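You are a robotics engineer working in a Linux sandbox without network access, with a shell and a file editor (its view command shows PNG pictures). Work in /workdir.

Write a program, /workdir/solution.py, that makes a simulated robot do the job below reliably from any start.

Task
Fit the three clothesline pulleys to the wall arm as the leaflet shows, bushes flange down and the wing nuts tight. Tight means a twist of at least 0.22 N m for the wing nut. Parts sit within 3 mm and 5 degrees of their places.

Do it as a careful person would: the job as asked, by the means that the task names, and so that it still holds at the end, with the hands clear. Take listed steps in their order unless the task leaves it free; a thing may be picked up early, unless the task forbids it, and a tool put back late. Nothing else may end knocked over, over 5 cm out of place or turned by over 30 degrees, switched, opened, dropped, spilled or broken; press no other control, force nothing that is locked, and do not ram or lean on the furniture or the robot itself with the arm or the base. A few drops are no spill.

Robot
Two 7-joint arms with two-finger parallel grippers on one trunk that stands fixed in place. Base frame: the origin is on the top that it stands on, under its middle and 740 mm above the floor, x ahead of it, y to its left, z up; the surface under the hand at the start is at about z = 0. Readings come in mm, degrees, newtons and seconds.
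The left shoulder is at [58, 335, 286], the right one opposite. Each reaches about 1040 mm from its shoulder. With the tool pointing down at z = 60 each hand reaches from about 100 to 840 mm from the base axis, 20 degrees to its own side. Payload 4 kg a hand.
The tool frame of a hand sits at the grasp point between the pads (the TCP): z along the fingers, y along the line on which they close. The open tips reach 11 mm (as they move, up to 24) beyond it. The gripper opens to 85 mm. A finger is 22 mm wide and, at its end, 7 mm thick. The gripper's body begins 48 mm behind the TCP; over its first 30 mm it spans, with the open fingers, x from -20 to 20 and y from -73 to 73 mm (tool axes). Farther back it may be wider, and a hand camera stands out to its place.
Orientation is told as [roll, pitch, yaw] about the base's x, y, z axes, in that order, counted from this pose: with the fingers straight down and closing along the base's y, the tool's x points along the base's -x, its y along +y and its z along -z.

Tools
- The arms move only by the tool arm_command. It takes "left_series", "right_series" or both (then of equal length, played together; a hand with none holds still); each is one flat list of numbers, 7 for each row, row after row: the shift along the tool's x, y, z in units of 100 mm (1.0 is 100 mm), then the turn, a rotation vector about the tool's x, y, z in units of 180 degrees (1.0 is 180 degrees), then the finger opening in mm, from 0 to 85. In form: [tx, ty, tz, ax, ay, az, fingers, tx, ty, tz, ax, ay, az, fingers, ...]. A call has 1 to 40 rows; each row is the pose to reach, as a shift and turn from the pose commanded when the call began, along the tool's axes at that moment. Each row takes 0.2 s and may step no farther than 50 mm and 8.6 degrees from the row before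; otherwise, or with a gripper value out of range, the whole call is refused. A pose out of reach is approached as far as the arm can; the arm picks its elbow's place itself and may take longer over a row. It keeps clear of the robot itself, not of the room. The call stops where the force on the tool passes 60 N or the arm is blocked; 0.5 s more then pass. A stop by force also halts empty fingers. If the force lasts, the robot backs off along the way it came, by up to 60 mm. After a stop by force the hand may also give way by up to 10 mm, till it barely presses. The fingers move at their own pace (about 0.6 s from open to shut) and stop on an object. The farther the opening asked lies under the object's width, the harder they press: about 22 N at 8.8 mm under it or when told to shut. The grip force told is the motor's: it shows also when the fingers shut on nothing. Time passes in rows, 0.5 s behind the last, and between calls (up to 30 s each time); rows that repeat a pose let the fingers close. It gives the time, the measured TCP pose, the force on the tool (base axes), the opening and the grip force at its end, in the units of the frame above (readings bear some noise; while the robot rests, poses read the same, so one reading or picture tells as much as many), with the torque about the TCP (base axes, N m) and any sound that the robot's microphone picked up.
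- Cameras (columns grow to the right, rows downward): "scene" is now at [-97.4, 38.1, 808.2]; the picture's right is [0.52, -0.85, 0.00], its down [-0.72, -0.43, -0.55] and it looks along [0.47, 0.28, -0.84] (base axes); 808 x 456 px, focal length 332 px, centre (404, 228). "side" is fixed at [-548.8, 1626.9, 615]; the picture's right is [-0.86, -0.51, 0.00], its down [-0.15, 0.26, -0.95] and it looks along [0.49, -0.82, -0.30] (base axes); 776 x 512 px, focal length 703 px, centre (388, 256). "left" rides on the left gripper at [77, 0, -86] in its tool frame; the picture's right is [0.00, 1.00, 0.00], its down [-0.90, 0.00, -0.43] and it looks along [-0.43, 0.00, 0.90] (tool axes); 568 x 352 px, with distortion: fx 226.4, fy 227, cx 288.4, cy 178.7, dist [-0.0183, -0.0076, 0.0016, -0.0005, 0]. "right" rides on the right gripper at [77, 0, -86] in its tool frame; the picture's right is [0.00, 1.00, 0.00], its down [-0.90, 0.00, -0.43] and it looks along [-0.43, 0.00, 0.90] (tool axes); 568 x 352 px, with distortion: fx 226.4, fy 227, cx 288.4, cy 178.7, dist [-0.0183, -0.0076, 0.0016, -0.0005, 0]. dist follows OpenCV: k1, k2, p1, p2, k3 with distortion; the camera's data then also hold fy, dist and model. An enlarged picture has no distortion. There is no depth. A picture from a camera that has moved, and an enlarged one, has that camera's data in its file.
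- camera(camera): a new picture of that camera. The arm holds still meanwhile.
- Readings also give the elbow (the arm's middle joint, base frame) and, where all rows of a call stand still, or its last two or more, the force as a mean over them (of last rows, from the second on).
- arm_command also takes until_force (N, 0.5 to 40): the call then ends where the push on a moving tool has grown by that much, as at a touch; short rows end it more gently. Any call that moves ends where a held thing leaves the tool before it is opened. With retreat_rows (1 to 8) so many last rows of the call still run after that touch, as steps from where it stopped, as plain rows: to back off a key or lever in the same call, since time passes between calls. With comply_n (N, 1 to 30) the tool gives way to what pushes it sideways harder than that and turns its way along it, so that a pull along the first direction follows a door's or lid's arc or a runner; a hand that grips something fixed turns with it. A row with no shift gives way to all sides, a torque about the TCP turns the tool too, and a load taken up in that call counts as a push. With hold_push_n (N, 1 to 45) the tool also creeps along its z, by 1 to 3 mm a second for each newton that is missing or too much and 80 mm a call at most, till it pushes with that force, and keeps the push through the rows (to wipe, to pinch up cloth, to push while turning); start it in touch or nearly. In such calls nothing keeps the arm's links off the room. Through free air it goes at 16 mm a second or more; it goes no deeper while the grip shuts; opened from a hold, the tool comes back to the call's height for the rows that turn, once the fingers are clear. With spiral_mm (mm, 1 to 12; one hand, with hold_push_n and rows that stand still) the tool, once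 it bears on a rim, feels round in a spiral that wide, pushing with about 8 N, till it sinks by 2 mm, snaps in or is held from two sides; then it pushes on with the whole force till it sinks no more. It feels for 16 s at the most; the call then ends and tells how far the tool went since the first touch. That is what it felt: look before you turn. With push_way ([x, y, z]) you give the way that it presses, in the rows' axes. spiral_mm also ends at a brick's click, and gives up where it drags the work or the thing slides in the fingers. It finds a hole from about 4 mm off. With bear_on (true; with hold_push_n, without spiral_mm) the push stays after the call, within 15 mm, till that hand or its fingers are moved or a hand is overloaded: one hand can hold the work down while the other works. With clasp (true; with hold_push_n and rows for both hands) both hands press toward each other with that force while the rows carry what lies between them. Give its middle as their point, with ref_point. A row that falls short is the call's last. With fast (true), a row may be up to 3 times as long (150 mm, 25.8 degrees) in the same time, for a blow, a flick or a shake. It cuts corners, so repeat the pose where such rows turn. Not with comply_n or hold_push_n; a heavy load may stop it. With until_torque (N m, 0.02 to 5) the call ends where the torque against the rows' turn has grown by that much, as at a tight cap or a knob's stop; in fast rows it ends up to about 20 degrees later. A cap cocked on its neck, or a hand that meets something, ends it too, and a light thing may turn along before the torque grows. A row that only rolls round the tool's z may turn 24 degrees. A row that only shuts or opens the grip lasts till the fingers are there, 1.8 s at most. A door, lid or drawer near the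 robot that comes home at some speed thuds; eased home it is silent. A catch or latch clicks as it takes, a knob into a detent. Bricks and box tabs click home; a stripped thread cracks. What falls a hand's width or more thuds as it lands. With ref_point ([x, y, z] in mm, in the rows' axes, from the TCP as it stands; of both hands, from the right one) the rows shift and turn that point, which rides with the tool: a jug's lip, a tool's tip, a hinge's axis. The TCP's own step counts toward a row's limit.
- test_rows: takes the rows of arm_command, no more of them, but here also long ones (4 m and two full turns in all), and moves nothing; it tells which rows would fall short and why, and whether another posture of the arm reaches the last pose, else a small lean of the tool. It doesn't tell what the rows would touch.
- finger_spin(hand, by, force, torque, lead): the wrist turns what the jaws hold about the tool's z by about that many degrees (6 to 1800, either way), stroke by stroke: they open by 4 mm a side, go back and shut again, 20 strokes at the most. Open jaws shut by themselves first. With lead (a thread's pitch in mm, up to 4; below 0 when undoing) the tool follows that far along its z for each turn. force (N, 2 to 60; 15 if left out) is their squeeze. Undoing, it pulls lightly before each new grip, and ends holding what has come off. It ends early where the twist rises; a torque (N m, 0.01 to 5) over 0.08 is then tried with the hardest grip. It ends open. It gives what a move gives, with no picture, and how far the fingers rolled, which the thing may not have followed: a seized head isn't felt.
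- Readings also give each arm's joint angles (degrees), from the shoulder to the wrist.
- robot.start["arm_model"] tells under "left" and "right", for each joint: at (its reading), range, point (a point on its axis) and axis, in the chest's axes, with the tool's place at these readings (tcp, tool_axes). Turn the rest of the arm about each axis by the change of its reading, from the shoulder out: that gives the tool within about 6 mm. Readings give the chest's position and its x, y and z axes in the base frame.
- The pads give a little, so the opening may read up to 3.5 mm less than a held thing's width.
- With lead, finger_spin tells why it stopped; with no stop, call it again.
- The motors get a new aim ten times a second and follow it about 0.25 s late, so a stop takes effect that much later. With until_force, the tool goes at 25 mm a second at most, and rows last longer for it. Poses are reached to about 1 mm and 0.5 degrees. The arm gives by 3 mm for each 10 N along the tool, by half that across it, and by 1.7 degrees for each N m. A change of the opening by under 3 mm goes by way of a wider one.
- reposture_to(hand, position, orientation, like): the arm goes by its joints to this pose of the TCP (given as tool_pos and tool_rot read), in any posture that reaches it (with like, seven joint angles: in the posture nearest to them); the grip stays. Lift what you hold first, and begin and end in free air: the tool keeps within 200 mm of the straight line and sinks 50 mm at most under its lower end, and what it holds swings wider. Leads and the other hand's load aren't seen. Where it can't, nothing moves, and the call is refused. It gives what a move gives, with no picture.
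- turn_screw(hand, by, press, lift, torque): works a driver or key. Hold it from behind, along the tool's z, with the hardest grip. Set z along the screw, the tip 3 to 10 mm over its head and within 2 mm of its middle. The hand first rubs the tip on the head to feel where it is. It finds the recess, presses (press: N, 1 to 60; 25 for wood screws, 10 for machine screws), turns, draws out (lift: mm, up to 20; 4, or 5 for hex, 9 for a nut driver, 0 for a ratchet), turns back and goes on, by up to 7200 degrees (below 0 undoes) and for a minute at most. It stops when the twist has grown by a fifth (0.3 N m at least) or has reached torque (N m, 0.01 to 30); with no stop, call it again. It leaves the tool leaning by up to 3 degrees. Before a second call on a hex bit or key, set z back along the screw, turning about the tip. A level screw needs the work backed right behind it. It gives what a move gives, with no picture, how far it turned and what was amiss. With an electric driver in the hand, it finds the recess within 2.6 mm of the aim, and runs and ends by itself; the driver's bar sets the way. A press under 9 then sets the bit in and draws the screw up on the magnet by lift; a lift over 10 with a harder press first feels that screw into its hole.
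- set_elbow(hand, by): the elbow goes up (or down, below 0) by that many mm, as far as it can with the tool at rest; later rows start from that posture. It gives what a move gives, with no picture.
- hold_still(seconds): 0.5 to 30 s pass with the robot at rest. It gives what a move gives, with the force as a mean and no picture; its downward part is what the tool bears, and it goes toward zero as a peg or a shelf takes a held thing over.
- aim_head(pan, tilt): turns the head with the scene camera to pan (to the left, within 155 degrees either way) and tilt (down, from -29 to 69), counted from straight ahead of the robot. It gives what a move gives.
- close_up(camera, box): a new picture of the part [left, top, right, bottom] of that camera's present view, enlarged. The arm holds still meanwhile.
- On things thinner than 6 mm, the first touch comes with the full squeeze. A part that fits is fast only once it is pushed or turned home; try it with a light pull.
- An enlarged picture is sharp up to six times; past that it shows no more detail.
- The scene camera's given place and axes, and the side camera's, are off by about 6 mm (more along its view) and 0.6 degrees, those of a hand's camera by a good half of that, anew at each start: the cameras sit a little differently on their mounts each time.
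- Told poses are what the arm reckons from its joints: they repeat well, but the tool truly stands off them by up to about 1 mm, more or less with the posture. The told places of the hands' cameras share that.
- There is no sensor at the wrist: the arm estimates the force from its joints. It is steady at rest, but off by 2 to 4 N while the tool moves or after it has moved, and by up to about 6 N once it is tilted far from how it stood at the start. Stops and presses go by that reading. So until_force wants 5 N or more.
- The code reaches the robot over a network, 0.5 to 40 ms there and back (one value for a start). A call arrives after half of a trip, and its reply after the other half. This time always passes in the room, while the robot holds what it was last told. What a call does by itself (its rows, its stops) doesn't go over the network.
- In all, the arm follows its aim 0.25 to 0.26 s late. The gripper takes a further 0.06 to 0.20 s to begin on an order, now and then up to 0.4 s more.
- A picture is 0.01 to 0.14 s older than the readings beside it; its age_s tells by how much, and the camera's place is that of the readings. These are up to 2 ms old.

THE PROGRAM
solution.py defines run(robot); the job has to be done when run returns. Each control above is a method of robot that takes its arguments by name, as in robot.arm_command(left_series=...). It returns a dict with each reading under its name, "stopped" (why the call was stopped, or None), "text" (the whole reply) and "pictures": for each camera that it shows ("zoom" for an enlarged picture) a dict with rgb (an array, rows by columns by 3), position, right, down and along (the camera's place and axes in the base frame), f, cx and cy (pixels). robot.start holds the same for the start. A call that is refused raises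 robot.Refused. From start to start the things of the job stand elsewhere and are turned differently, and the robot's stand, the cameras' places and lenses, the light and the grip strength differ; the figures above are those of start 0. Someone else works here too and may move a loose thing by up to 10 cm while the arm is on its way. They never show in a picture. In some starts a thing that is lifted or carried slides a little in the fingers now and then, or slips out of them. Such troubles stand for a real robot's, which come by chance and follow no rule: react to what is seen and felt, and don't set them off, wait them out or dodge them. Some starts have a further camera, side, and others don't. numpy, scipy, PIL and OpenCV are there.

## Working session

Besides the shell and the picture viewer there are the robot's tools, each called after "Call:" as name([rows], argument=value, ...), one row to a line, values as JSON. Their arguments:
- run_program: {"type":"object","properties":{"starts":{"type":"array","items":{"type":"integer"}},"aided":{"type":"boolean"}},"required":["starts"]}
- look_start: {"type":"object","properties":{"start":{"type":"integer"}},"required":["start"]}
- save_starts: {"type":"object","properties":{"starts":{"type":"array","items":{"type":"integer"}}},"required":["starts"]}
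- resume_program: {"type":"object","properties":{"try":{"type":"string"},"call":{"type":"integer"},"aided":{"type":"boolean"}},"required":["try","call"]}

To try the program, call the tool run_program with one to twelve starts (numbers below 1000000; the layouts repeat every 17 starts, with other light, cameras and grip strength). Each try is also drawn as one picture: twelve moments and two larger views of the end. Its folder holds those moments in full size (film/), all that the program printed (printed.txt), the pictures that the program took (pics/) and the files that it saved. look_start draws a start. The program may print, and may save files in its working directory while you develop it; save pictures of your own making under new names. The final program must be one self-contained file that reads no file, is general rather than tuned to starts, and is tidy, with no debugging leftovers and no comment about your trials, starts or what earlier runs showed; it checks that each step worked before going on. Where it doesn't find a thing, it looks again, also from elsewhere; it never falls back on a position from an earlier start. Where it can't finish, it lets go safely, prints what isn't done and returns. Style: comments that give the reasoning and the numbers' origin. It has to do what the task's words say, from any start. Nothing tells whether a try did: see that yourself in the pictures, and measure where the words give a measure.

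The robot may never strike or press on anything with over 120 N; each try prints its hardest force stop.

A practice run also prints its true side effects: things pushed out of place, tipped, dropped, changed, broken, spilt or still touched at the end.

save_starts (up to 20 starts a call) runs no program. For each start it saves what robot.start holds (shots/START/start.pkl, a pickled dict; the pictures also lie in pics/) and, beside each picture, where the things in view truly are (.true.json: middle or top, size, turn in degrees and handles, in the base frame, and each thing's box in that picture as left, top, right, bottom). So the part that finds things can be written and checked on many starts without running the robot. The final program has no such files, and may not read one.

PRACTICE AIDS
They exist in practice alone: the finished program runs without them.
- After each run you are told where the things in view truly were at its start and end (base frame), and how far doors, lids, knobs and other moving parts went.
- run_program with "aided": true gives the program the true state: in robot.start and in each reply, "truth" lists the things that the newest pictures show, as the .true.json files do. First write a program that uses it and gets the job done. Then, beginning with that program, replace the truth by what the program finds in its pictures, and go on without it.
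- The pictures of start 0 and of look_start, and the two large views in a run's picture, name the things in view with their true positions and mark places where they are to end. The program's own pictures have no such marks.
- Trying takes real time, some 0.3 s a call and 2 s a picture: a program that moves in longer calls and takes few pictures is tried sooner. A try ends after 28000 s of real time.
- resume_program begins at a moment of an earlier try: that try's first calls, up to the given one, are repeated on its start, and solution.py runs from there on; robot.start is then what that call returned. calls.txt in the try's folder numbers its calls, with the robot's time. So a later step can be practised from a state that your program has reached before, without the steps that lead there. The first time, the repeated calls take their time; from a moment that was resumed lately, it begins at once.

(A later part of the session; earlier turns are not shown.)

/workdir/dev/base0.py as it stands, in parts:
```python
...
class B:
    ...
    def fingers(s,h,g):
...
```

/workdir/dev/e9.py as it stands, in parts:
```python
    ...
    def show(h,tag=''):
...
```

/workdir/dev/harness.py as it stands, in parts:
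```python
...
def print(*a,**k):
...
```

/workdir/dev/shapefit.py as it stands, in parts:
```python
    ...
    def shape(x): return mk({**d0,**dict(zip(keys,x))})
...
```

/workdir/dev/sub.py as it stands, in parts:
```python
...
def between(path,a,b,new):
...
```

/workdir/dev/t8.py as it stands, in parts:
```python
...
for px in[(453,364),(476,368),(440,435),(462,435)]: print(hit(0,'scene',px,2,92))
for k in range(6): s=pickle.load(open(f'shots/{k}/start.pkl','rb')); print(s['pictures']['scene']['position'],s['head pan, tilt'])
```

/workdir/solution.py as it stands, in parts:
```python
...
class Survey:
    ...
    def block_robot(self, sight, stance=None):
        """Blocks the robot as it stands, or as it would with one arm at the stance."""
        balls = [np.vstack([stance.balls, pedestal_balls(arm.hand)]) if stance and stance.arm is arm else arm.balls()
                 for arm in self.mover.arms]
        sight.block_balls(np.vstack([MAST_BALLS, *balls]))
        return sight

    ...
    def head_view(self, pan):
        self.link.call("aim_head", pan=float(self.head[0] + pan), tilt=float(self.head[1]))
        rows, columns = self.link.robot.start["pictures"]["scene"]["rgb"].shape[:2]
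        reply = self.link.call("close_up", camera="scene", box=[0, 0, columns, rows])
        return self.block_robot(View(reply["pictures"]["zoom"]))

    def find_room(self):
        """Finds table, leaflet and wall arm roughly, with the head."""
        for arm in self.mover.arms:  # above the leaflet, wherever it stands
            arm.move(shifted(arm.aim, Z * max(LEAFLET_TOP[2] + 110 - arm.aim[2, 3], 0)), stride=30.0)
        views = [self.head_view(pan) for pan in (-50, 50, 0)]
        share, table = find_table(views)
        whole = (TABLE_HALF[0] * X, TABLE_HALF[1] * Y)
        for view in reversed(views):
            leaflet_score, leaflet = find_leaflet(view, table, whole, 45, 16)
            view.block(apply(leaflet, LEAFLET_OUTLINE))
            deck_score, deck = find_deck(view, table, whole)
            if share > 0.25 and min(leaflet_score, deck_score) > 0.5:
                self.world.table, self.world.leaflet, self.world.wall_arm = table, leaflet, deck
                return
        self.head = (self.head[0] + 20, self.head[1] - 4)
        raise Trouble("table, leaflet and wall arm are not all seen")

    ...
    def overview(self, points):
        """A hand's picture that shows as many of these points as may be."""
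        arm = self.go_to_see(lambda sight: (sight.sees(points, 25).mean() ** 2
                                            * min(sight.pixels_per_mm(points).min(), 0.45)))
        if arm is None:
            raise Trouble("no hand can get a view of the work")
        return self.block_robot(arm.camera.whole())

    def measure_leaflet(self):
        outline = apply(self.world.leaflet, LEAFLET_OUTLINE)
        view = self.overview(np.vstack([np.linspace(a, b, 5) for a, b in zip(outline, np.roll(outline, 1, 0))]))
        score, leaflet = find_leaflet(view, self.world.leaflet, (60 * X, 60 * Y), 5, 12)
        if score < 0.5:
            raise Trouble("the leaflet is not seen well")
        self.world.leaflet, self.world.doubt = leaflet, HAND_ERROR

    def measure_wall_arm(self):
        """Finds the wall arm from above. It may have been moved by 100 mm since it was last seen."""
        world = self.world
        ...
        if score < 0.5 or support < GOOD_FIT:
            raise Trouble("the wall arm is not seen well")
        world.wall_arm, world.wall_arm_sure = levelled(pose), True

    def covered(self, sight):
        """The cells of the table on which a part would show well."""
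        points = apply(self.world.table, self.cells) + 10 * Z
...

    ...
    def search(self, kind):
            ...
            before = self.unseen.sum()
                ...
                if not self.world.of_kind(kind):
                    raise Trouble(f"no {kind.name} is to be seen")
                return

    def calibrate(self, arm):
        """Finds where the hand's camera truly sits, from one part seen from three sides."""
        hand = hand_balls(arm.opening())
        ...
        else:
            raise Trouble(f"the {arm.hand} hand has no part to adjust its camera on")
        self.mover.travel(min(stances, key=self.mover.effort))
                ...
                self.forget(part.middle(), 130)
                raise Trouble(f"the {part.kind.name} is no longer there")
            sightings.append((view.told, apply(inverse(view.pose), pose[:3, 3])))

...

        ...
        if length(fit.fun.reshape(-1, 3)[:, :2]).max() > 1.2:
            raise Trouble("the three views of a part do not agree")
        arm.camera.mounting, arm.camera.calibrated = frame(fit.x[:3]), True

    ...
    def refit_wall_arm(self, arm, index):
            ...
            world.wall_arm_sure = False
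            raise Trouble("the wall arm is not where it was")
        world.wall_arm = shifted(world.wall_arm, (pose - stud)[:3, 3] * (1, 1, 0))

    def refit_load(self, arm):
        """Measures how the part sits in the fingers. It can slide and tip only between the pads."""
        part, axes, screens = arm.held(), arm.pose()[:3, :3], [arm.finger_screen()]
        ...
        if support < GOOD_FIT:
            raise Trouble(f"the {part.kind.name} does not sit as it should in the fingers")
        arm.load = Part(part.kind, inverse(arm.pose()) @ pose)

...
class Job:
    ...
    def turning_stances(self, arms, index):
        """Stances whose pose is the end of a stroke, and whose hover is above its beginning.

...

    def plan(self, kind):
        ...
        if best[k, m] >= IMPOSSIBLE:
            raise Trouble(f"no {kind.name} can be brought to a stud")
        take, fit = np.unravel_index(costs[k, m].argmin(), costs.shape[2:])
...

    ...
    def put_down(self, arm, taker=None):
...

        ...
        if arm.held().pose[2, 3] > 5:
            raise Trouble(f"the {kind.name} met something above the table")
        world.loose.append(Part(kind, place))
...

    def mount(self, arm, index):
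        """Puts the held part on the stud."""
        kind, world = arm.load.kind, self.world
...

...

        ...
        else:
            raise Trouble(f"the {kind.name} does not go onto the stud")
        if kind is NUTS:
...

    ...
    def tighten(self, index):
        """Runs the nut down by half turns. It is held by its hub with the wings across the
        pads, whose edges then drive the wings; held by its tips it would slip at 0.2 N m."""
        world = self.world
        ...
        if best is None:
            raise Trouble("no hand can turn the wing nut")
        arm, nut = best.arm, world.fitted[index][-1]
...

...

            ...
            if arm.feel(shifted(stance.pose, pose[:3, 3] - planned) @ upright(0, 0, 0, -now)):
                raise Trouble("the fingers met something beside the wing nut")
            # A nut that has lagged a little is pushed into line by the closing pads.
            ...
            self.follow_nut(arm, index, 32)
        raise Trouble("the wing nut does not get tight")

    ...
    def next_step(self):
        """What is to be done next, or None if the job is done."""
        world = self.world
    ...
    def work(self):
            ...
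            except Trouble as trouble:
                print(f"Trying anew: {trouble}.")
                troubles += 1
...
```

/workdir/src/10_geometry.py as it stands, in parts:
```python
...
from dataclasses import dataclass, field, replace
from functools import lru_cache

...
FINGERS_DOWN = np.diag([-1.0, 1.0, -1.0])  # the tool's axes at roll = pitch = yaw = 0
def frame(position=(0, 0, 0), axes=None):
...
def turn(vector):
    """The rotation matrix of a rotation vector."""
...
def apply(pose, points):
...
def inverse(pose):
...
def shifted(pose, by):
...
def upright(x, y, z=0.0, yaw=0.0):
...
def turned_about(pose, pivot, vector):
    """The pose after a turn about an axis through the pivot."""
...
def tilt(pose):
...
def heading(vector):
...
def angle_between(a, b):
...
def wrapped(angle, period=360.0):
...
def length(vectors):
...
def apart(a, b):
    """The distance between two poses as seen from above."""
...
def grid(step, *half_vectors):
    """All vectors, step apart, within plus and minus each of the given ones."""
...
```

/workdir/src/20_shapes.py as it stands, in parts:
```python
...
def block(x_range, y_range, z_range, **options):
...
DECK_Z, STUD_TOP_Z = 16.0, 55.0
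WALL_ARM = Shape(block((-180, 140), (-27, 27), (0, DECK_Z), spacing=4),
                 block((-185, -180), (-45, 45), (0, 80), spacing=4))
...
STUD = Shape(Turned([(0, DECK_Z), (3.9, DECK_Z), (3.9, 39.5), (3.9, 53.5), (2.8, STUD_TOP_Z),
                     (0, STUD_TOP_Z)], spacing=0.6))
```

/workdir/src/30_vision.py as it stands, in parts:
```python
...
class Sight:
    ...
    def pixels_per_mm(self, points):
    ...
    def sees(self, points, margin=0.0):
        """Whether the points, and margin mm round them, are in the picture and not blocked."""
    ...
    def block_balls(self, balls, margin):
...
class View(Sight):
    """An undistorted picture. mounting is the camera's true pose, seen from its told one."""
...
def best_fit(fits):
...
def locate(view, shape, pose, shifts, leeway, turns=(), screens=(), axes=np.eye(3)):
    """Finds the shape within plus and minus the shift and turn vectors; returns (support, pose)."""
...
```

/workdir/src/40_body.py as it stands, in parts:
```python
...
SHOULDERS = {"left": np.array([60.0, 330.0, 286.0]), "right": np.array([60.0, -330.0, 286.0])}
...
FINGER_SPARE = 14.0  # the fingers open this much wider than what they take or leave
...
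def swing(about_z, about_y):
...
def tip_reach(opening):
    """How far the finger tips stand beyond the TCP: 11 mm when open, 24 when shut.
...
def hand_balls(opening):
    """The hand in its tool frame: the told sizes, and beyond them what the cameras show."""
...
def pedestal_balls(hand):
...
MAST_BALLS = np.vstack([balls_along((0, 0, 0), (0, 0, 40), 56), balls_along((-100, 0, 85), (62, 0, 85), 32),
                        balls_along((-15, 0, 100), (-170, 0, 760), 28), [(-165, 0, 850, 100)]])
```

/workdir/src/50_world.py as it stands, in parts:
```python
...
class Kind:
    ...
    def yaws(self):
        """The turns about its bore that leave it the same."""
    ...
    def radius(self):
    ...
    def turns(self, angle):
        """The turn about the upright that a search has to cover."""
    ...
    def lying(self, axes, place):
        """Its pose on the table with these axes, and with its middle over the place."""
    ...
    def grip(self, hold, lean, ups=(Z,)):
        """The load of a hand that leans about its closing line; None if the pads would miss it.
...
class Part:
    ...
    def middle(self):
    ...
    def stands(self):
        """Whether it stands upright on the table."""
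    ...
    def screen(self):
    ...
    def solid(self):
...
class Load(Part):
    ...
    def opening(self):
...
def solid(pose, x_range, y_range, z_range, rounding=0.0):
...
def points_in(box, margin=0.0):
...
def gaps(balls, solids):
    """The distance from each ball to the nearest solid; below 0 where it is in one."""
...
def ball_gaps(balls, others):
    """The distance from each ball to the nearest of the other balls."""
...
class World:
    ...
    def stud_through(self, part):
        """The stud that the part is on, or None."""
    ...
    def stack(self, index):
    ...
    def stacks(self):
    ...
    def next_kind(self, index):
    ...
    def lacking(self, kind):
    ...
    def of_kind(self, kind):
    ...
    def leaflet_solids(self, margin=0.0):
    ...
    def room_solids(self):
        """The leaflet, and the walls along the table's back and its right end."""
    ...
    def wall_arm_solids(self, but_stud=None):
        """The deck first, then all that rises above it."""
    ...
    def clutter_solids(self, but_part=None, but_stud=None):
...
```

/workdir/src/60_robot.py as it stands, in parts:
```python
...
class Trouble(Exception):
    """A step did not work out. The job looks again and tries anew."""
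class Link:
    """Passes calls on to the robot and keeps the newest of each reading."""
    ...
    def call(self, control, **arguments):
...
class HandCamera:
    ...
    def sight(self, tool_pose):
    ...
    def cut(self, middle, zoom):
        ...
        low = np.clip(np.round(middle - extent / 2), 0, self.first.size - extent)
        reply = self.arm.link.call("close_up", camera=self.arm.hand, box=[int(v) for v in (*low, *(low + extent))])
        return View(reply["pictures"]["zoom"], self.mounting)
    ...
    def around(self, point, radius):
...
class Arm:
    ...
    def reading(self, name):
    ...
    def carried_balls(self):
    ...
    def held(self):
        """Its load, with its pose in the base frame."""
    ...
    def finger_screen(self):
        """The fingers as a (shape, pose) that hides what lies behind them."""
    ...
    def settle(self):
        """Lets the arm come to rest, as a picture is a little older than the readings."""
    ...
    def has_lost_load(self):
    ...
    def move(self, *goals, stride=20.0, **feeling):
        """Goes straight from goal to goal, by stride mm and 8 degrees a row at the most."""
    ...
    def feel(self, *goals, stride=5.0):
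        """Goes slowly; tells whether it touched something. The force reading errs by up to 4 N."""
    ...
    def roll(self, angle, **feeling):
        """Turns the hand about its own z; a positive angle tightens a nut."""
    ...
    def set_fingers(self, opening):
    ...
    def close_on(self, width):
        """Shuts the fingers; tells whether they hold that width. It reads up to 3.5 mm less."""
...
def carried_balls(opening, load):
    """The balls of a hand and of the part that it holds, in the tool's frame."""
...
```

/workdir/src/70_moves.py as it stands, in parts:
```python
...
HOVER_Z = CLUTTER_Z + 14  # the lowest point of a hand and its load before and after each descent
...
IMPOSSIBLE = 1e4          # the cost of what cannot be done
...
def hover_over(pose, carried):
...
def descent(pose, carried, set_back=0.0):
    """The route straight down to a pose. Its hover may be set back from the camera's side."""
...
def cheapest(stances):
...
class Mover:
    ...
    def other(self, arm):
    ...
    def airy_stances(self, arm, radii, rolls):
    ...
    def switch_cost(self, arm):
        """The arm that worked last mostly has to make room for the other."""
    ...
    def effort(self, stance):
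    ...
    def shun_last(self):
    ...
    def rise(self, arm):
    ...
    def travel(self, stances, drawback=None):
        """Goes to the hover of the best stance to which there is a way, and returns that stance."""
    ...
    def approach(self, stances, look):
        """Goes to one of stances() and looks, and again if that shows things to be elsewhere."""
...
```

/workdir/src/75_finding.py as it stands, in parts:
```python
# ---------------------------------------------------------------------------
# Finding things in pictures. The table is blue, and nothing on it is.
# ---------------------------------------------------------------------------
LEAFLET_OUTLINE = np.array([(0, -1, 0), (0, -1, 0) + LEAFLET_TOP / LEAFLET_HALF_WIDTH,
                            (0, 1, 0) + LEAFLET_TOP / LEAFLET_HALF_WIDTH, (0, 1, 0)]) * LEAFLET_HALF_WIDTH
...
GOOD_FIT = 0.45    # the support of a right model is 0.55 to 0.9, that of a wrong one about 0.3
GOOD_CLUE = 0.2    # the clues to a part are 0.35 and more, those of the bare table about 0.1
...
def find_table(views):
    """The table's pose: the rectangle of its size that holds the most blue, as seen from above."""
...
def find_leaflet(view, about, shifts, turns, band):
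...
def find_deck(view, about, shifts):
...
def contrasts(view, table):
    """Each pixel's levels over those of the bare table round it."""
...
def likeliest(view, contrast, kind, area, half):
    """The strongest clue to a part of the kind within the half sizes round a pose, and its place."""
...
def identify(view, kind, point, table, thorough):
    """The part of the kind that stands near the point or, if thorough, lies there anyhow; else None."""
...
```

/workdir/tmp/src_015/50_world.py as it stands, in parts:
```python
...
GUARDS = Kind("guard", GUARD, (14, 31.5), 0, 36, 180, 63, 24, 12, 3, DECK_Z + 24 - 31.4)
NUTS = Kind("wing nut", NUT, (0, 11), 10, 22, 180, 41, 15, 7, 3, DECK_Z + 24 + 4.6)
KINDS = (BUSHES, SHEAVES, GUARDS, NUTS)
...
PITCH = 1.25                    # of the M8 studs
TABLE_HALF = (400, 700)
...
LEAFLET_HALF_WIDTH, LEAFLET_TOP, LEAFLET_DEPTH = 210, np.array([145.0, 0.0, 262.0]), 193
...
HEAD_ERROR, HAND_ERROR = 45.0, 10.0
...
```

```bash
cd /workdir; sed -i 's/^GOOD_CLUE = .*/GOOD_CLUE = 0.25   # the clues to a part are 0.3 to 1.5, those of the bare table 0 to 0.3/' src/75_finding.py
cat > src/80_survey.py <<'EOF'


# ---------------------------------------------------------------------------
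# Looking: keeps the world's record true to what the cameras show.
# ---------------------------------------------------------------------------


class Survey:
    def __init__(self, link, world, mover):
        self.link, self.world, self.mover = link, world, mover
        self.head = link.readings["head pan, tilt"]
        self.cells = grid(25, (TABLE_HALF[0] - 25) * X, (TABLE_HALF[1] - 25) * Y)  # in the table's frame
        self.promise = np.ones(len(self.cells))  # how much a look at each cell is worth
        self.astray = set()                      # kinds of which a part may have tumbled

    def block_robot(self, sight, stance=None):
        """Blocks the robot as it stands, or as it would with one arm at the stance."""
        balls = [np.vstack([stance.balls, pedestal_balls(arm.hand)]) if stance and stance.arm is arm else arm.balls()
                 for arm in self.mover.arms]
        sight.block_balls(np.vstack([MAST_BALLS, *balls]), 4)
        return sight

    def block_furniture(self, sight):
        """Blocks the leaflet and all that rises above the deck."""
        for box in self.world.leaflet_solids(self.world.doubt) + self.world.wall_arm_solids()[1:]:
            sight.block(points_in(box, HAND_ERROR / 2))
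        return sight

    # --- The room and the wall arm ---

    def head_view(self, pan):
        self.link.call("aim_head", pan=float(self.head[0] + pan), tilt=float(self.head[1]))
        rows, columns = self.link.robot.start["pictures"]["scene"]["rgb"].shape[:2]
        reply = self.link.call("close_up", camera="scene", box=[0, 0, columns, rows])
        return self.block_robot(View(reply["pictures"]["zoom"]))

    def find_room(self):
        """Finds table, leaflet and wall arm roughly, with the head."""
        for arm in self.mover.arms:  # above the leaflet, wherever it stands
            arm.move(shifted(arm.aim, Z * max(LEAFLET_TOP[2] + 110 - arm.aim[2, 3], 0)), stride=30.0)
        views = [self.head_view(pan) for pan in (-50, 50, 0)]
        share, table = find_table(views)
        whole = (TABLE_HALF[0] * X, TABLE_HALF[1] * Y)
        for view in reversed(views):
            leaflet_score, leaflet = find_leaflet(view, table, whole, 45, 16)
            view.block(apply(leaflet, LEAFLET_OUTLINE))
            deck_score, deck = find_deck(view, table, whole)
            if share > 0.25 and min(leaflet_score, deck_score) > 0.5:
                self.world.table, self.world.leaflet, self.world.wall_arm = table, leaflet, deck
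                self.expect_near(deck, 400)
                return
        self.head = (self.head[0] + 20, self.head[1] - 4)
        raise Trouble("table, leaflet and wall arm are not all seen")

    def go_to_see(self, worth):
        """Takes a hand to the high posture whose sight is worth most for its time.

        Returns that arm, or None if no sight is worth anything.
        """
        stances = []
        for arm in self.mover.arms:
            for stance in self.mover.airy_stances(arm, (280, 430, 580), (-120, -60, 0, 60, 120)):
                value = worth(self.block_robot(arm.camera.sight(stance.pose), stance))
                if value > 0:
                    stances.append(stance._replace(cost=(40 + self.mover.effort(stance)) / value))
        return self.mover.travel(stances, lambda stance: stance.cost).arm if stances else None

    def overview(self, points):
        """A hand's picture that shows as many of these points as may be."""
        arm = self.go_to_see(lambda sight: (sight.sees(points, 25).mean() ** 2
                                            * min(sight.pixels_per_mm(points).min(), 0.45)))
        if arm is None:
            raise Trouble("no hand can get a view of the work")
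        return self.block_robot(arm.camera.whole())

    def measure_leaflet(self):
        outline = apply(self.world.leaflet, LEAFLET_OUTLINE)
        view = self.overview(np.vstack([np.linspace(a, b, 5) for a, b in zip(outline, np.roll(outline, 1, 0))]))
        score, leaflet = find_leaflet(view, self.world.leaflet, (60 * X, 60 * Y), 5, 12)
        if score < 0.5:
            raise Trouble("the leaflet is not seen well")
        self.world.leaflet, self.world.doubt = leaflet, HAND_ERROR

    def measure_wall_arm(self):
        """Finds the wall arm from above. It may have been moved by 100 mm since it was last seen."""
        world = self.world
        view = self.overview(apply(world.wall_arm, grid(50, 200 * X, 50 * Y) - 20 * X))
        view.block(apply(world.leaflet, LEAFLET_OUTLINE))
        score, deck = find_deck(view, world.wall_arm, (160 * X, 130 * Y))
        # The deck is the same both ways round; the wall plate tells its ends apart.
        support, pose = best_fit(locate(view, WALL_ARM, way, (10 * X, 10 * Y), (9, 9, 0.5, 0.1, 0.1, 2),
                                        screens=[part.screen() for part in replace(world, wall_arm=way).stacks()])
                                 for way in (deck, deck @ upright(-40, 0, 0, 180)))
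        if score < 0.4 or support < GOOD_FIT:
            raise Trouble("the wall arm is not seen well")
        world.wall_arm, world.wall_arm_sure = upright(*pose[:2, 3], 0, heading(pose[:3, 0])), True

    def refit_wall_arm(self, arm, index):
        """From above a stud: the deck's edges give the wall arm's turn, and that stud its place."""
        world, axes = self.world, self.world.wall_arm[:3, :3]
        view = self.block_robot(arm.camera.whole())
        for part in world.stacks():
            view.block(points_in(part.solid(), 2))
        support, pose = locate(view, WALL_ARM, world.wall_arm, [10 * axes[:, 1]], (0.1, 3, 0.3, 0.1, 0.1, 2), axes=axes)
        self.trust_wall_arm(support > GOOD_FIT)
        world.wall_arm = upright(*pose[:2, 3], 0, heading(pose[:3, 0]))

        def anchor(shape, pose, shifts, screens):
            view = arm.camera.around(apply(pose, shape.middle), shape.radius + 22)
            support, found = locate(view, shape, pose, shifts, (9, 9, 0.1, 0.1, 0.1, 1),
                                    screens=[arm.finger_screen(), arm.held().screen(), *screens])
            # A stud's thread glitters, so its support can be as low as 0.45.
            if support > GOOD_FIT - 0.1:
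                world.wall_arm = shifted(world.wall_arm, (found - pose)[:3, 3] * (1, 1, 0))
            return support > GOOD_FIT - 0.1

        # The top part is easy to find but has 1 mm of play; then the stud's end is not mistaken.
        shifts = (12 * axes[:, 0], 4 * axes[:, 1])
        if world.fitted[index]:
            self.trust_wall_arm(anchor(*world.stack(index)[-1].screen(), shifts, [(STUD, world.stud(index))]))
            anchor(STUD, world.stud(index), (1.5 * X, 1.5 * Y), [part.screen() for part in world.stack(index)])
        else:
            self.trust_wall_arm(anchor(STUD, world.stud(index), shifts, []))

    def trust_wall_arm(self, seen):
        if not seen:
            self.world.wall_arm_sure = False
            raise Trouble("the wall arm is not where it was")

    # --- Loose parts ---

    def expect_near(self, pose, reach):
        """Makes all the table worth a look again, and most of all what lies within reach of the pose."""
        distances = length((apply(self.world.table, self.cells) - pose[:3, 3])[:, :2])
        self.promise = np.maximum(self.promise, 1 + 50 * np.exp(-(distances / reach) ** 2))

    def lose(self, part):
        """Notes that the part has fallen or been moved, and may now lie anyhow."""
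        self.world.loose = [other for other in self.world.loose if other is not part]
        self.astray.add(part.kind)
        self.expect_near(part.pose, 120)

    def covered(self, sight):
        """The cells of the table on which a part would show well."""
        points = apply(self.world.table, self.cells) + 10 * Z
        return sight.sees(points, 20) & (sight.pixels_per_mm(points) > 0.4)

    def scan(self, arm):
        """Adds to the record the missing parts that this hand sees, and any that has come near it."""
        world = self.world
        view = self.block_furniture(self.block_robot(arm.camera.whole()))
        self.promise[self.covered(view)] = 0
        contrast, blocked = contrasts(view, world.table), view.blocked
        for kind in filter(world.lacking, KINDS):
            thorough, view.blocked = kind in self.astray and world.misses(kind), blocked.copy()
            if not thorough:
                view.block(points_in(world.wall_arm_solids()[0], HAND_ERROR / 2))
            for _ in range(7):
                for part in world.loose:
                    view.block(points_in(part.solid(), 5))
                area = world.table, np.subtract(TABLE_HALF, 15 if thorough else 60)
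                if not world.misses(kind):
                    area = upright(*arm.aim[:2, 3]), (80, 80)
                clue, place = likeliest(view, contrast, kind, *area)
                if clue < GOOD_CLUE * (0.8 if thorough else 1):
                    break
                view.block(place + grid(16, 16 * X, 16 * Y))
                self.note(identify(arm.camera.around(place, 55), kind, place, world.table, thorough))

    def note(self, part):
        world = self.world
        if part is None or any(length(part.middle() - known.middle()) < 15 for known in world.loose):
            return
        index = world.stud_through(part)
        if index is None:
            world.loose.append(part)
        elif index in world.lacking(part.kind):
            world.unchecked.add(index)

    def search(self, kind):
        """Looks over the table until all parts of the kind are known, or all of it is seen."""
        world = self.world
        while world.misses(kind) and not world.unchecked:
            before = self.promise.sum()
            arm = self.go_to_see(lambda sight: self.promise[self.covered(self.block_furniture(sight))].sum())
            if arm:
                self.scan(arm)
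            if world.misses(kind) and self.promise.sum() > before - 5:
                self.lose(Part(kind, world.wall_arm))
                if not world.of_kind(kind):
                    world.unchecked.update(world.lacking(kind))
                    raise Trouble(f"no {kind.name} is to be seen")
                return

    def refit_loose(self, arm, part):
        view = arm.camera.around(part.middle(), part.kind.radius() + 25)
        seen = identify(view, part.kind, part.middle(), self.world.table, part.kind in self.astray)
        if seen is None:
            self.lose(part)
            raise Trouble(f"the {part.kind.name} is no longer there")
        part.pose = seen.pose

    def calibrate(self, arm):
        """Finds where the hand's camera truly sits, from one part seen from three sides."""
        world, hand = self.world, hand_balls(arm.opening())
        parts = [part for part in world.loose if part.stands()] + [top for index in range(3) for top in world.stack(index)[-1:]]
        for part in sorted(parts, key=lambda part: apart(part.pose, arm.pose()) + 5 * part.pose[2, 3]):
            routes = [[hover_over(part.pose @ upright(0, 0, 0, yaw + more) @ frame(axes=FINGERS_DOWN), hand)
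                       for more in (0, 0, 45, 90, 135, 180)] for yaw in range(0, 360, 30)]
            stances = self.mover.stances(arm, routes, arm.opening(), [])
            if stances:
                break
        else:
            raise Trouble(f"the {arm.hand} hand has no part to adjust its camera on")
        self.mover.travel(stances)
        sightings = []
        for angle in (0, 90, 90):
            if angle:
                arm.roll(-angle)
            view = arm.camera.around(part.middle(), part.kind.radius() + 22)
            support, pose = locate(view, part.kind.shape, part.pose, (16 * X, 16 * Y), (9, 9, 9, 0.3, 0.3, 5),
                                   part.kind.turns(8), [arm.finger_screen()])
            if support < GOOD_FIT:
                self.trust_wall_arm(part.stands())
                self.lose(part)
                raise Trouble(f"the {part.kind.name} is no longer there")
            sightings.append((view.told, apply(inverse(view.pose), pose[:3, 3])))

        def misses(guess):
            # Over so small a range of distances, a turn of the camera acts as a shift does.
            place = np.r_[guess[3:], part.pose[2, 3]]
            return np.concatenate([apply(told, guess[:3] + seen) - place for told, seen in sightings])

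        fit = least_squares(misses, np.r_[0, 0, 0, part.pose[:2, 3]])
        if length(fit.fun.reshape(-1, 3)[:, :2]).max() > 1.2:
            raise Trouble("the three views of a part do not agree")
        arm.camera.mounting, arm.camera.calibrated = frame(fit.x[:3]), True

    # --- Parts in the fingers and on the studs ---

    def refit_load(self, arm):
        """Measures how the part sits in the fingers. It can slide and tip only between the pads."""
        part, axes, screens = arm.held(), arm.pose()[:3, :3], [arm.finger_screen()]
        view = arm.camera.around(part.middle(), part.kind.radius() + 16)
        shape, (x, y, z) = part.kind.shape, axes.T
        firm = locate(view, shape, part.pose, (4 * x, y), (3, 1, 0.1, 0.2, 0.2, 2), screens=screens, axes=axes)
        slid = locate(view, shape, part.pose, (12 * x, y, 12 * z), (3, 1, 3, 1, 6, 2), [40 * y], screens, axes)
        support, pose = best_fit([firm, (slid[0] - 0.05, slid[1])])
        if support < GOOD_FIT:
            raise Trouble(f"the {part.kind.name} does not sit as it should in the fingers")
        arm.load.pose = inverse(arm.pose()) @ pose

    def find_on_stud(self, arm, index, part, turns, height_leeway):
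        """The pose in the stud's frame at which this part of it is seen, or None if it is not."""
        stud, kind = self.world.stud(index), part.kind
        view = arm.camera.around(apply(stud, part.middle()), kind.radius() + 14)
        screens = [arm.finger_screen(), (STUD, stud)]
        screens += [other.screen() for other in self.world.stack(index) if other.kind is not kind]
        support, pose = locate(view, kind.shape, stud @ part.pose, (8 * X, 8 * Y), (4, 4, height_leeway, 0.5, 0.5, 5),
                               kind.turns(turns), screens)
        return inverse(stud) @ pose if support > GOOD_FIT and apart(pose, stud) < 8 else None

    def inspect_stud(self, arm, index):
        """Records a part that is newly on the stud, as fitted if it sits right; tells whether there is one."""
        world, kind = self.world, self.world.next_kind(index)
        pose = self.find_on_stud(arm, index, Part(kind, upright(0, 0, kind.seat_z)), 90, 3)
        if pose is None:
            return False
        world.unchecked.discard(index)
        yaw = heading(pose[:3, 0])
        # A guard that is not square to the deck stands on it, 7 mm too high.
        if kind is NUTS or (pose[2, 3] < kind.seat_z + 4 and (kind is not GUARDS or abs(wrapped(yaw, 180)) < 5)):
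            world.fitted[index].append(Part(kind, upright(0, 0, kind.seat_z, yaw)))
        else:
            world.loose.append(Part(kind, world.stud(index) @ pose))
            self.astray.add(kind)
        return True

    def follow_nut(self, arm, index, turns):
        """Looks where the nut is now. That shows, too, if the wall arm has given way a little."""
        world, nut = self.world, self.world.fitted[index][-1]
        pose = self.find_on_stud(arm, index, nut, turns, 0.5)
        self.trust_wall_arm(pose is not None)
        world.wall_arm = world.wall_arm @ frame(pose[:3, 3] * (1, 1, 0))
        nut.pose = upright(0, 0, np.clip(pose[2, 3], NUT_TIGHT_Z, NUTS.seat_z), heading(pose[:3, 0]))
EOF
cat > src/90_job.py <<'EOF'


# ---------------------------------------------------------------------------
# The job.
# ---------------------------------------------------------------------------

# The hand leans only where it could not reach otherwise, or to stand up a part that has tumbled.
LEANS = (0, -5, 5, -10, 10, -17, 17, -25, 25, -33, 33, -40)
STUD_LEAN, MOST_LEAN = 26, 63
RELAY_COST = 30.0   # seconds for putting a part down and taking it anew
SET_BACK = 45.0     # so far back, a held part does not hide the stud from the hand's camera
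HUB_WIDTH = 18.0
PASS_WINGS = 56.0   # the opening at which the fingers go round the 41 mm wings
STROKE = 210.0      # a half turn, and the play of the wings between the pads
TWIST = 0.5         # N m: the 0.22 that is asked for, and twice the reading's noise

Way = namedtuple("Way", "arm load cost")  # a way of holding a part


def tool_poses(place, load, most_lean=MOST_LEAN):
    """The tool's poses with its load at the place, for each turn that leaves the part the same."""
    poses = [place @ upright(0, 0, 0, yaw) @ inverse(load.pose) for yaw in load.kind.yaws()]
    return [pose for pose in poses if angle_between(pose[:3, 2], -Z) < most_lean]


def by_cost(way):
    return way.cost


class Planner:
    """Works out where and how the hands can work. It moves nothing."""

    def __init__(self, world, mover):
        self.world, self.mover = world, mover

    def pick_stances(self, arm, load, part):
        routes = [descent(pose, hand_balls(load.opening())) for pose in tool_poses(part.pose, load)]
        clutter = self.world.clutter_solids(but_part=part, but_stud=self.world.stud_through(part))
        return self.mover.stances(arm, routes, load.opening(), clutter)

    def stud_stances(self, arm, load, index):
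        kind, stud = load.kind, self.world.stud(index, load.kind.seat_z)
        carried, routes = carried_balls(load.opening(), load), []
        for yaw in range(0, 180, 15) if kind is NUTS else [0]:
            for pose in tool_poses(stud @ upright(0, 0, 0, yaw), load, STUD_LEAN):
                routes.append(descent(pose, carried, SET_BACK))
                if kind is NUTS:  # it gets a quarter turn before it is let go
                    routes[-1] += [turned_about(pose, stud[:3, 3], angle * Z) for angle in (-45, -90)]
        return self.mover.stances(arm, routes, load.opening(), self.world.clutter_solids(but_stud=index), load)

    def table_stances(self, arm, load, rest, near, suits):
        """Stances for putting the load down in the open, with the axes of the rest, as suits(part) wants."""
        world, kind = self.world, load.kind
        spots = apply(world.table, grid(50, (TABLE_HALF[0] - 100) * X, (TABLE_HALF[1] - 100) * Y))
        balls = np.c_[spots + 15 * Z, np.full(len(spots), kind.radius())]
        pedestals = np.vstack([MAST_BALLS, *map(pedestal_balls, SHOULDERS)])
        free = np.minimum(gaps(balls, world.clutter_solids() + world.room_solids()) - 40, ball_gaps(balls, pedestals) - 80)
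        spots = sorted(spots[free > 0], key=lambda spot: length(spot - near))
        bearings = range(0, 360 if rest[2, 2] < 0.99 else kind.period or 1, 45)
        carried = carried_balls(load.opening(), load)
        for spot, bearing in itertools.product(spots[:60], bearings):
            place = kind.lying(turn(bearing * Z) @ rest, spot)
            routes = [descent(pose, carried) for pose in tool_poses(place, load, MOST_LEAN + 10)]
            found = self.mover.stances(arm, routes, load.opening(), world.clutter_solids(), load)
            if cheapest(found) < 5 and suits(Part(kind, place)):
                return found
        return []

    def turning_stances(self, arms, index, shift=0 * X):
        """Stances whose pose is the end of a stroke, and whose hover is above its beginning."""
        world = replace(self.world, wall_arm=shifted(self.world.wall_arm, shift))
        routes = []
        for yaw in range(0, 360, 15):
            # The tips stay clear of the guard, and well below the hub's top at 11 mm.
            end = world.stud(index, NUT_TIGHT_Z + 3.5 + tip_reach(HUB_WIDTH)) @ frame(axes=turn(yaw * Z) @ FINGERS_DOWN)
            stroke = [end @ upright(0, 0, 0, -angle) for angle in np.linspace(0, STROKE, 9)]
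            routes.append([hover_over(stroke[-1], hand_balls(PASS_WINGS)), *stroke])
        return [stance._replace(cost=2 * stance.cost) for arm in arms
                for stance in self.mover.stances(arm, routes, PASS_WINGS, world.clutter_solids(but_stud=index))]

    def best_shift(self):
        """The shift of the wall arm that best lets the hands turn the nuts that are left."""
        def drawback(shift):
            return length(shift) / 5 + max(cheapest(self.turning_stances(self.mover.arms, index, shift))
                                           for index in set(range(3)) - self.world.tight)

        def is_free(shift):
            rim = apply(self.world.wall_arm, [*(grid(15, 165 * X, 30 * Y) - 20 * X), *(grid(15, 45 * Y) - 180 * X)])
            balls = np.c_[rim + shift + 10 * Z, np.full(len(rim), 10)]
            others = self.world.room_solids() + [part.solid() for part in self.world.loose]
            return min(gaps(balls, others).min(), ball_gaps(balls, MAST_BALLS).min()) > 0

        if drawback(0 * X) < 15:
            return 0 * X
        shifts = [shift for shift in grid(10, 40 * X, 40 * Y) if 15 < length(shift) < 42 and is_free(shift)]
        return min([0 * X, *shifts], key=drawback)

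    def deck_stances(self, shift):
        """Stances for sliding the wall arm. The fingers take the deck halfway between two studs."""
        routes = []
        for x, yaw in itertools.product((-52, 52), (0, 180)):
            pose = self.world.wall_arm @ upright(x, 0, 3 + tip_reach(54), yaw) @ frame(axes=FINGERS_DOWN)
            routes.append(descent(pose, hand_balls(76.0)) + descent(shifted(pose, shift), hand_balls(76.0)))
        return [stance for arm in self.mover.arms
                for stance in self.mover.stances(arm, routes, 76.0, [part.solid() for part in self.world.loose])]

    def pairing(self, kind):
        """Pairs the standing parts with the studs. Returns the easiest pair as (part, stud, way to
        take it, way to fit it), or None. If the two ways differ, the part is put down between."""
        parts, studs = [part for part in self.world.of_kind(kind) if part.stands()], self.world.lacking(kind)
        if not parts:
            return None
        for leans in (LEANS[:1], LEANS):
            loads = {lean: kind.grip(kind.holds[0], lean) for lean in leans}
            ways = [Way(arm, load, 0.04 * lean ** 2 + self.mover.switch_cost(arm))
                    for arm in self.mover.arms for lean, load in loads.items() if load]
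            extra = np.array([way.cost for way in ways])
            taking = np.array([[cheapest(self.pick_stances(arm, load, part)) for arm, load, _ in ways] for part in parts])
            fitting = np.array([[cheapest(self.stud_stances(arm, load, index)) for arm, load, _ in ways] for index in studs])
            # For each part, stud, way to take and way to fit.
            costs = (taking + extra)[:, None, :, None] + fitting[:, None] + (1 - np.eye(len(ways))) * (RELAY_COST + extra)
            best = costs.min((2, 3))
            pairs = list(zip(*linear_sum_assignment(best)))
            if max(best[pair] for pair in pairs) < 10:
                break
        k, m = min(pairs, key=lambda pair: best[pair])
        take, fit = np.unravel_index(costs[k, m].argmin(), costs.shape[2:])
        return (parts[k], studs[m], ways[take], ways[fit]) if best[k, m] < IMPOSSIBLE else None

    def regrips(self, part, rest):
        """The ways to take the part, as it lies, so that it can be put down with the axes of the rest."""
        kind, ways = part.kind, []
        for hold, lean in itertools.product(kind.holds, range(-180, 180, 6)):
            wrist = turn(hold.yaw * Z) @ turn(lean * Y) @ Z  # the way to it, in the part's frame
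            ups = [max((axes[2] @ turn(yaw * Z) for yaw in kind.yaws()), key=wrist.dot)
                   for axes in (part.pose[:3, :3], rest)]
            leans = np.array([angle_between(up, wrist) for up in ups])
            load = leans.max() < MOST_LEAN and kind.grip(hold, lean, ups)
            for arm in self.mover.arms if load else []:
                cost = cheapest(self.pick_stances(arm, load, part)) + leans @ leans / 200 + 10 * (hold is not kind.holds[0])
                if cost < IMPOSSIBLE:
                    ways.append(Way(arm, load, cost + self.mover.switch_cost(arm)))
        return ways


class Job:
    def __init__(self, robot):
        link = Link(robot)
        self.world = World()
        self.arms = [Arm(link, "left"), Arm(link, "right")]
        self.mover = Mover(self.world, self.arms)
        self.survey = Survey(link, self.world, self.mover)
        self.planner = Planner(self.world, self.mover)

    # --- Handling parts ---

    def pick(self, way, part):
        arm, load, name = way.arm, way.load, part.kind.name
        if not arm.camera.calibrated:
            self.survey.calibrate(arm)

        def look(arm):
            self.survey.refit_loose(arm, part)
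            self.survey.scan(arm)

        arm.set_fingers(load.opening())
        stance = self.mover.approach(lambda: self.planner.pick_stances(arm, load, part), look)
        if arm.feel(stance.hover, stance.pose) and arm.pose()[2, 3] > stance.pose[2, 3] + 3:
            self.world.wall_arm_sure = False
            self.survey.lose(part)
            raise Trouble(f"the fingers met something above the {name}")
        if not arm.close_on(load.width):
            self.survey.lose(part)
            raise Trouble(f"the fingers did not close on the {name}")
        self.world.loose.remove(part)
        arm.load = load
        self.mover.rise(arm)

    def let_go(self, arm):
        arm.load = None
        arm.set_fingers(arm.opening() + FINGER_SPARE)
        self.mover.rise(arm)

    def put_down(self, arm, rest=None, suits=bool):
        """Puts the held part on a free spot: with the axes of the rest, or else as it hangs."""
        kind, near = arm.load.kind, (arm.aim[:3, 3] + self.world.wall_arm[:3, 3]) / 2
        if rest is None:
            rest = min(kind.rests, key=lambda axes: abs(angle_between(axes[2], Z) - tilt(arm.held().pose)))

        def look(arm):
            self.survey.scan(arm)
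            with suppress(Trouble):  # however it sits, the table is found by touch
                self.survey.refit_load(arm)

        stance = self.mover.approach(lambda: self.planner.table_stances(arm, arm.load, rest, near, suits), look)
        if not arm.feel(stance.hover, shifted(stance.pose, 6 * Z)):
            arm.feel(shifted(stance.pose, -1.5 * Z), stride=2.5)
        if arm.pose()[2, 3] > stance.pose[2, 3] + 20:
            raise Trouble(f"the {kind.name} met something above the table")
        self.world.loose.append(Part(kind, stance.pose @ arm.load.pose))
        self.let_go(arm)

    def rescue(self, part):
        """Stands a part upright in the open. Where that takes two grips, this is the first, and
        leaves the part on its side. Tells whether there is a way."""
        standing, on_side = part.kind.rests[:2]
        for rest, suits in ((standing, bool), (on_side, lambda placed: self.planner.regrips(placed, standing))):
            way = min(self.planner.regrips(part, rest), key=by_cost, default=None)
            if way:
                self.pick(way, part)
                self.put_down(way.arm, rest, suits)
                return True
        return False

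    def mount(self, arm, index):
        """Puts the held part on the stud."""
        kind, world = arm.load.kind, self.world

        def look(arm):
            self.survey.refit_wall_arm(arm, index)
            self.survey.refit_load(arm)

        for _ in range(3):
            stance = self.mover.approach(lambda: self.planner.stud_stances(arm, arm.load, index), look)
            entry = shifted(stance.pose, Z * (STUD_TOP_Z + 4 - kind.seat_z))
            world.unchecked.add(index)
            arm.move(hover_over(stance.pose, arm.carried_balls()), entry, stride=10.0)
            arm.settle()
            arm.feel(entry, shifted(stance.pose, -1.5 * Z), stride=2.5)
            if arm.held().pose[2, 3] < kind.seat_z + 1.8:
                break
            self.mover.rise(arm)
        else:
            raise Trouble(f"the {kind.name} does not go onto the stud")
        if kind is NUTS:
            arm.swing(world.stud(index)[:3, 3], -90)
        self.let_go(arm)
        if not self.survey.inspect_stud(arm, index):
            self.survey.lose(Part(kind, world.stud(index)))
            raise Trouble(f"the {kind.name} is not seen on its stud")

    def check_stud(self, index):
        """Takes a look at a stud on which a part may have come to sit."""
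        kind = self.world.next_kind(index)
        loads = filter(None, (kind.grip(kind.holds[0], lean) for lean in (0, -20, 20)))
        stances = [stance for load, arm in itertools.product(loads, self.arms) if arm.camera.calibrated
                   for stance in self.planner.stud_stances(arm, load, index)]
        self.world.unchecked.discard(index)
        arm = self.mover.travel(stances).arm
        arm.set_fingers(85)
        self.survey.inspect_stud(arm, index)

    def fit_one(self, kind):
        world = self.world
        self.survey.search(kind)
        if world.unchecked or any(self.rescue(part) for part in world.of_kind(kind) if not part.stands()):
            return
        if kind is NUTS and self.shift_wall_arm():
            return
        pair = self.planner.pairing(kind)
        if pair is None:
            if not any(self.rescue(part) for part in world.of_kind(kind) if part.stands()):
                # The record may be wrong about what is in the way.
                world.loose, world.wall_arm_sure = [], False
                self.survey.lose(Part(kind, world.wall_arm))
                raise Trouble(f"no {kind.name} can be brought to a stud")
            return
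        part, index, taker, fitter = pair
        self.pick(taker, part)
        if fitter is taker:
            self.mount(taker.arm, index)
        else:
            self.put_down(taker.arm, kind.rests[0],
                          lambda placed: cheapest(self.planner.pick_stances(fitter.arm, fitter.load, placed)) < 4)

    # --- Tightening ---

    def shift_wall_arm(self):
        """Slides the wall arm a little if a stud is too near the robot or the leaflet for turning
        a nut on it. Tells whether it did."""
        shift = self.planner.best_shift()
        if not shift.any():
            return False
        stance = self.mover.travel(self.planner.deck_stances(shift))
        arm, self.world.wall_arm_sure = stance.arm, False
        arm.set_fingers(76.0)
        if arm.feel(stance.hover, stance.pose) or not arm.close_on(54):
            raise Trouble("the fingers did not close on the wall arm")
        arm.move(shifted(arm.aim, shift), stride=3.0)
        self.let_go(arm)
        return True

    def twist(self, arm, stroke):
        """Turns the gripped nut by the stroke at the most; returns the angle, and whether the twist was reached."""
        start = heading(arm.aim[:3, 0])

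        def turned():
            return wrapped(start - heading(arm.aim[:3, 0]) - 90) + 90

        # Pressed down with about 10 N, the light wall arm holds on to the table rather than turn along.
        arm.move(shifted(arm.aim, -4.5 * Z))
        if arm.roll(stroke, until_torque=0.25):
            arm.move(shifted(arm.aim, -4.5 * Z))  # the stop has ended the push
            twists = [0.0]
            while turned() < stroke:
                arm.roll(3)
                twists.append(arm.reading("torque")[2])
                if np.mean(twists[-2:]) > TWIST:
                    return turned(), True
        return turned(), False

    def tighten(self, index):
        """Runs the nut down by half turns. It is held by its hub with the wings across the
        pads, whose edges then drive the wings; held by its tips it would slip at 0.2 N m."""
        world, nut = self.world, self.world.fitted[index][-1]
        if self.shift_wall_arm():
            return
        best = min(self.planner.turning_stances(self.arms, index), key=self.mover.effort, default=None)
        if best is None:
            raise Trouble("no hand can turn the wing nut")
        arm = best.arm
        if not arm.camera.calibrated:
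            self.survey.calibrate(arm)
        arm.set_fingers(PASS_WINGS)
        end = self.mover.approach(lambda: self.planner.turning_stances([arm], index),
                                  lambda _: self.survey.follow_nut(arm, index, 90)).pose
        seat = world.stud(index, NUT_TIGHT_Z)

        def before_end(axis):
            return heading(axis) - heading(end[:3, 1])

        # The nut has about 13 half turns to go.
        for _ in range(22):
            pose = world.stud(index) @ nut.pose
            now = wrapped(before_end(arm.aim[:3, 1]) - 105) + 105
            if arm.feel(shifted(end, (pose - seat)[:3, 3]) @ upright(0, 0, 0, -now)):
                world.wall_arm_sure = False
                raise Trouble("the fingers met something beside the wing nut")
            # A stroke under 50 degrees could not tighten. The closing pads push the wings into line.
            stroke = min((before_end(pose[:3, 0]) - 50) % 180 + 50, STROKE)
            arm.roll(now - stroke)
            if not arm.close_on(HUB_WIDTH):
                raise Trouble("the fingers did not close on the wing nut's hub")
            turned, firm = self.twist(arm, stroke)
            nut.pose = upright(0, 0, -PITCH * turned / 360, -turned) @ nut.pose
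            arm.set_fingers(PASS_WINGS)
            self.survey.follow_nut(arm, index, 45)
            if firm:
                world.wall_arm_sure = False
                if nut.pose[2, 3] > NUT_TIGHT_Z + 3:
                    raise Trouble("the wing nut sticks above its seat")
                return world.tight.add(index)
        raise Trouble("the wing nut does not get tight")

    # --- The order of things ---

    def free_hand(self, arm):
        """Lets go of all but a carried part, and comes up."""
        if arm.has_lost_load():
            self.survey.lose(arm.held())
            arm.load = None
        if not arm.load and arm.fingers == 0:
            self.let_go(arm)
        self.mover.rise(arm)

    def next_step(self):
        """What is to be done next, or None if the job is done."""
        world = self.world
        if world.table is None:
            return self.survey.find_room
        if world.doubt > HAND_ERROR:
            return self.survey.measure_leaflet
        if len(world.tight) == 3:
            return None
        if not world.wall_arm_sure:
            return self.survey.measure_wall_arm
        steps = [partial(self.put_down, arm) for arm in self.arms if arm.load]
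        steps += [partial(self.check_stud, index) for index in world.unchecked]
        steps += [partial(self.tighten, index) for index in set(range(3)) - set(world.lacking(NUTS)) - world.tight]
        steps += [partial(self.fit_one, kind) for kind in KINDS if world.lacking(kind)]
        return steps[0]

    def work(self):
        """Takes one step after another: about 25 if nothing goes wrong."""
        troubles = 0
        for _ in range(90):
            try:
                for arm in self.arms:
                    self.free_hand(arm)
                step = self.next_step()
                if step is None or troubles > 25:
                    return
                step()
            except Trouble as trouble:
                print(f"Trying anew: {trouble}.")
                troubles += 1
                self.mover.shun_last()

    def withdraw(self, arm):
        with suppress(Trouble):
            self.free_hand(arm)
            if arm.load:
                self.put_down(arm)
        with suppress(Trouble):
            if arm.aim[2, 3] < 2 * HOVER_Z:
                self.mover.travel(self.mover.airy_stances(arm, (280, 400), [0]))

    def report(self):
        undone = [f"{kind.name} on stud {index + 1}" for kind in KINDS for index in self.world.lacking(kind)]
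        undone += [f"tightening stud {index + 1}" for index in range(3) if index not in self.world.tight]
        print("Not done: " + ", ".join(undone) + "." if undone else "All three pulleys are fitted and tight.")


def run(robot):
    job = Job(robot)
    job.work()
    for arm in job.arms:
        job.withdraw(arm)
    job.report()
EOF
sed -i 's/^from functools import lru_cache/from functools import lru_cache, partial/' src/10_geometry.py
cat src/*.py > tmp/all.py; python3 -m py_compile tmp/all.py; python3 -m pyflakes tmp/all.py; wc tmp/all.py; awk 'length>120' tmp/all.py | wc -l
```

```text
  2073  12470 102236 tmp/all.py
10
python3.13: No module named pyflakes
```

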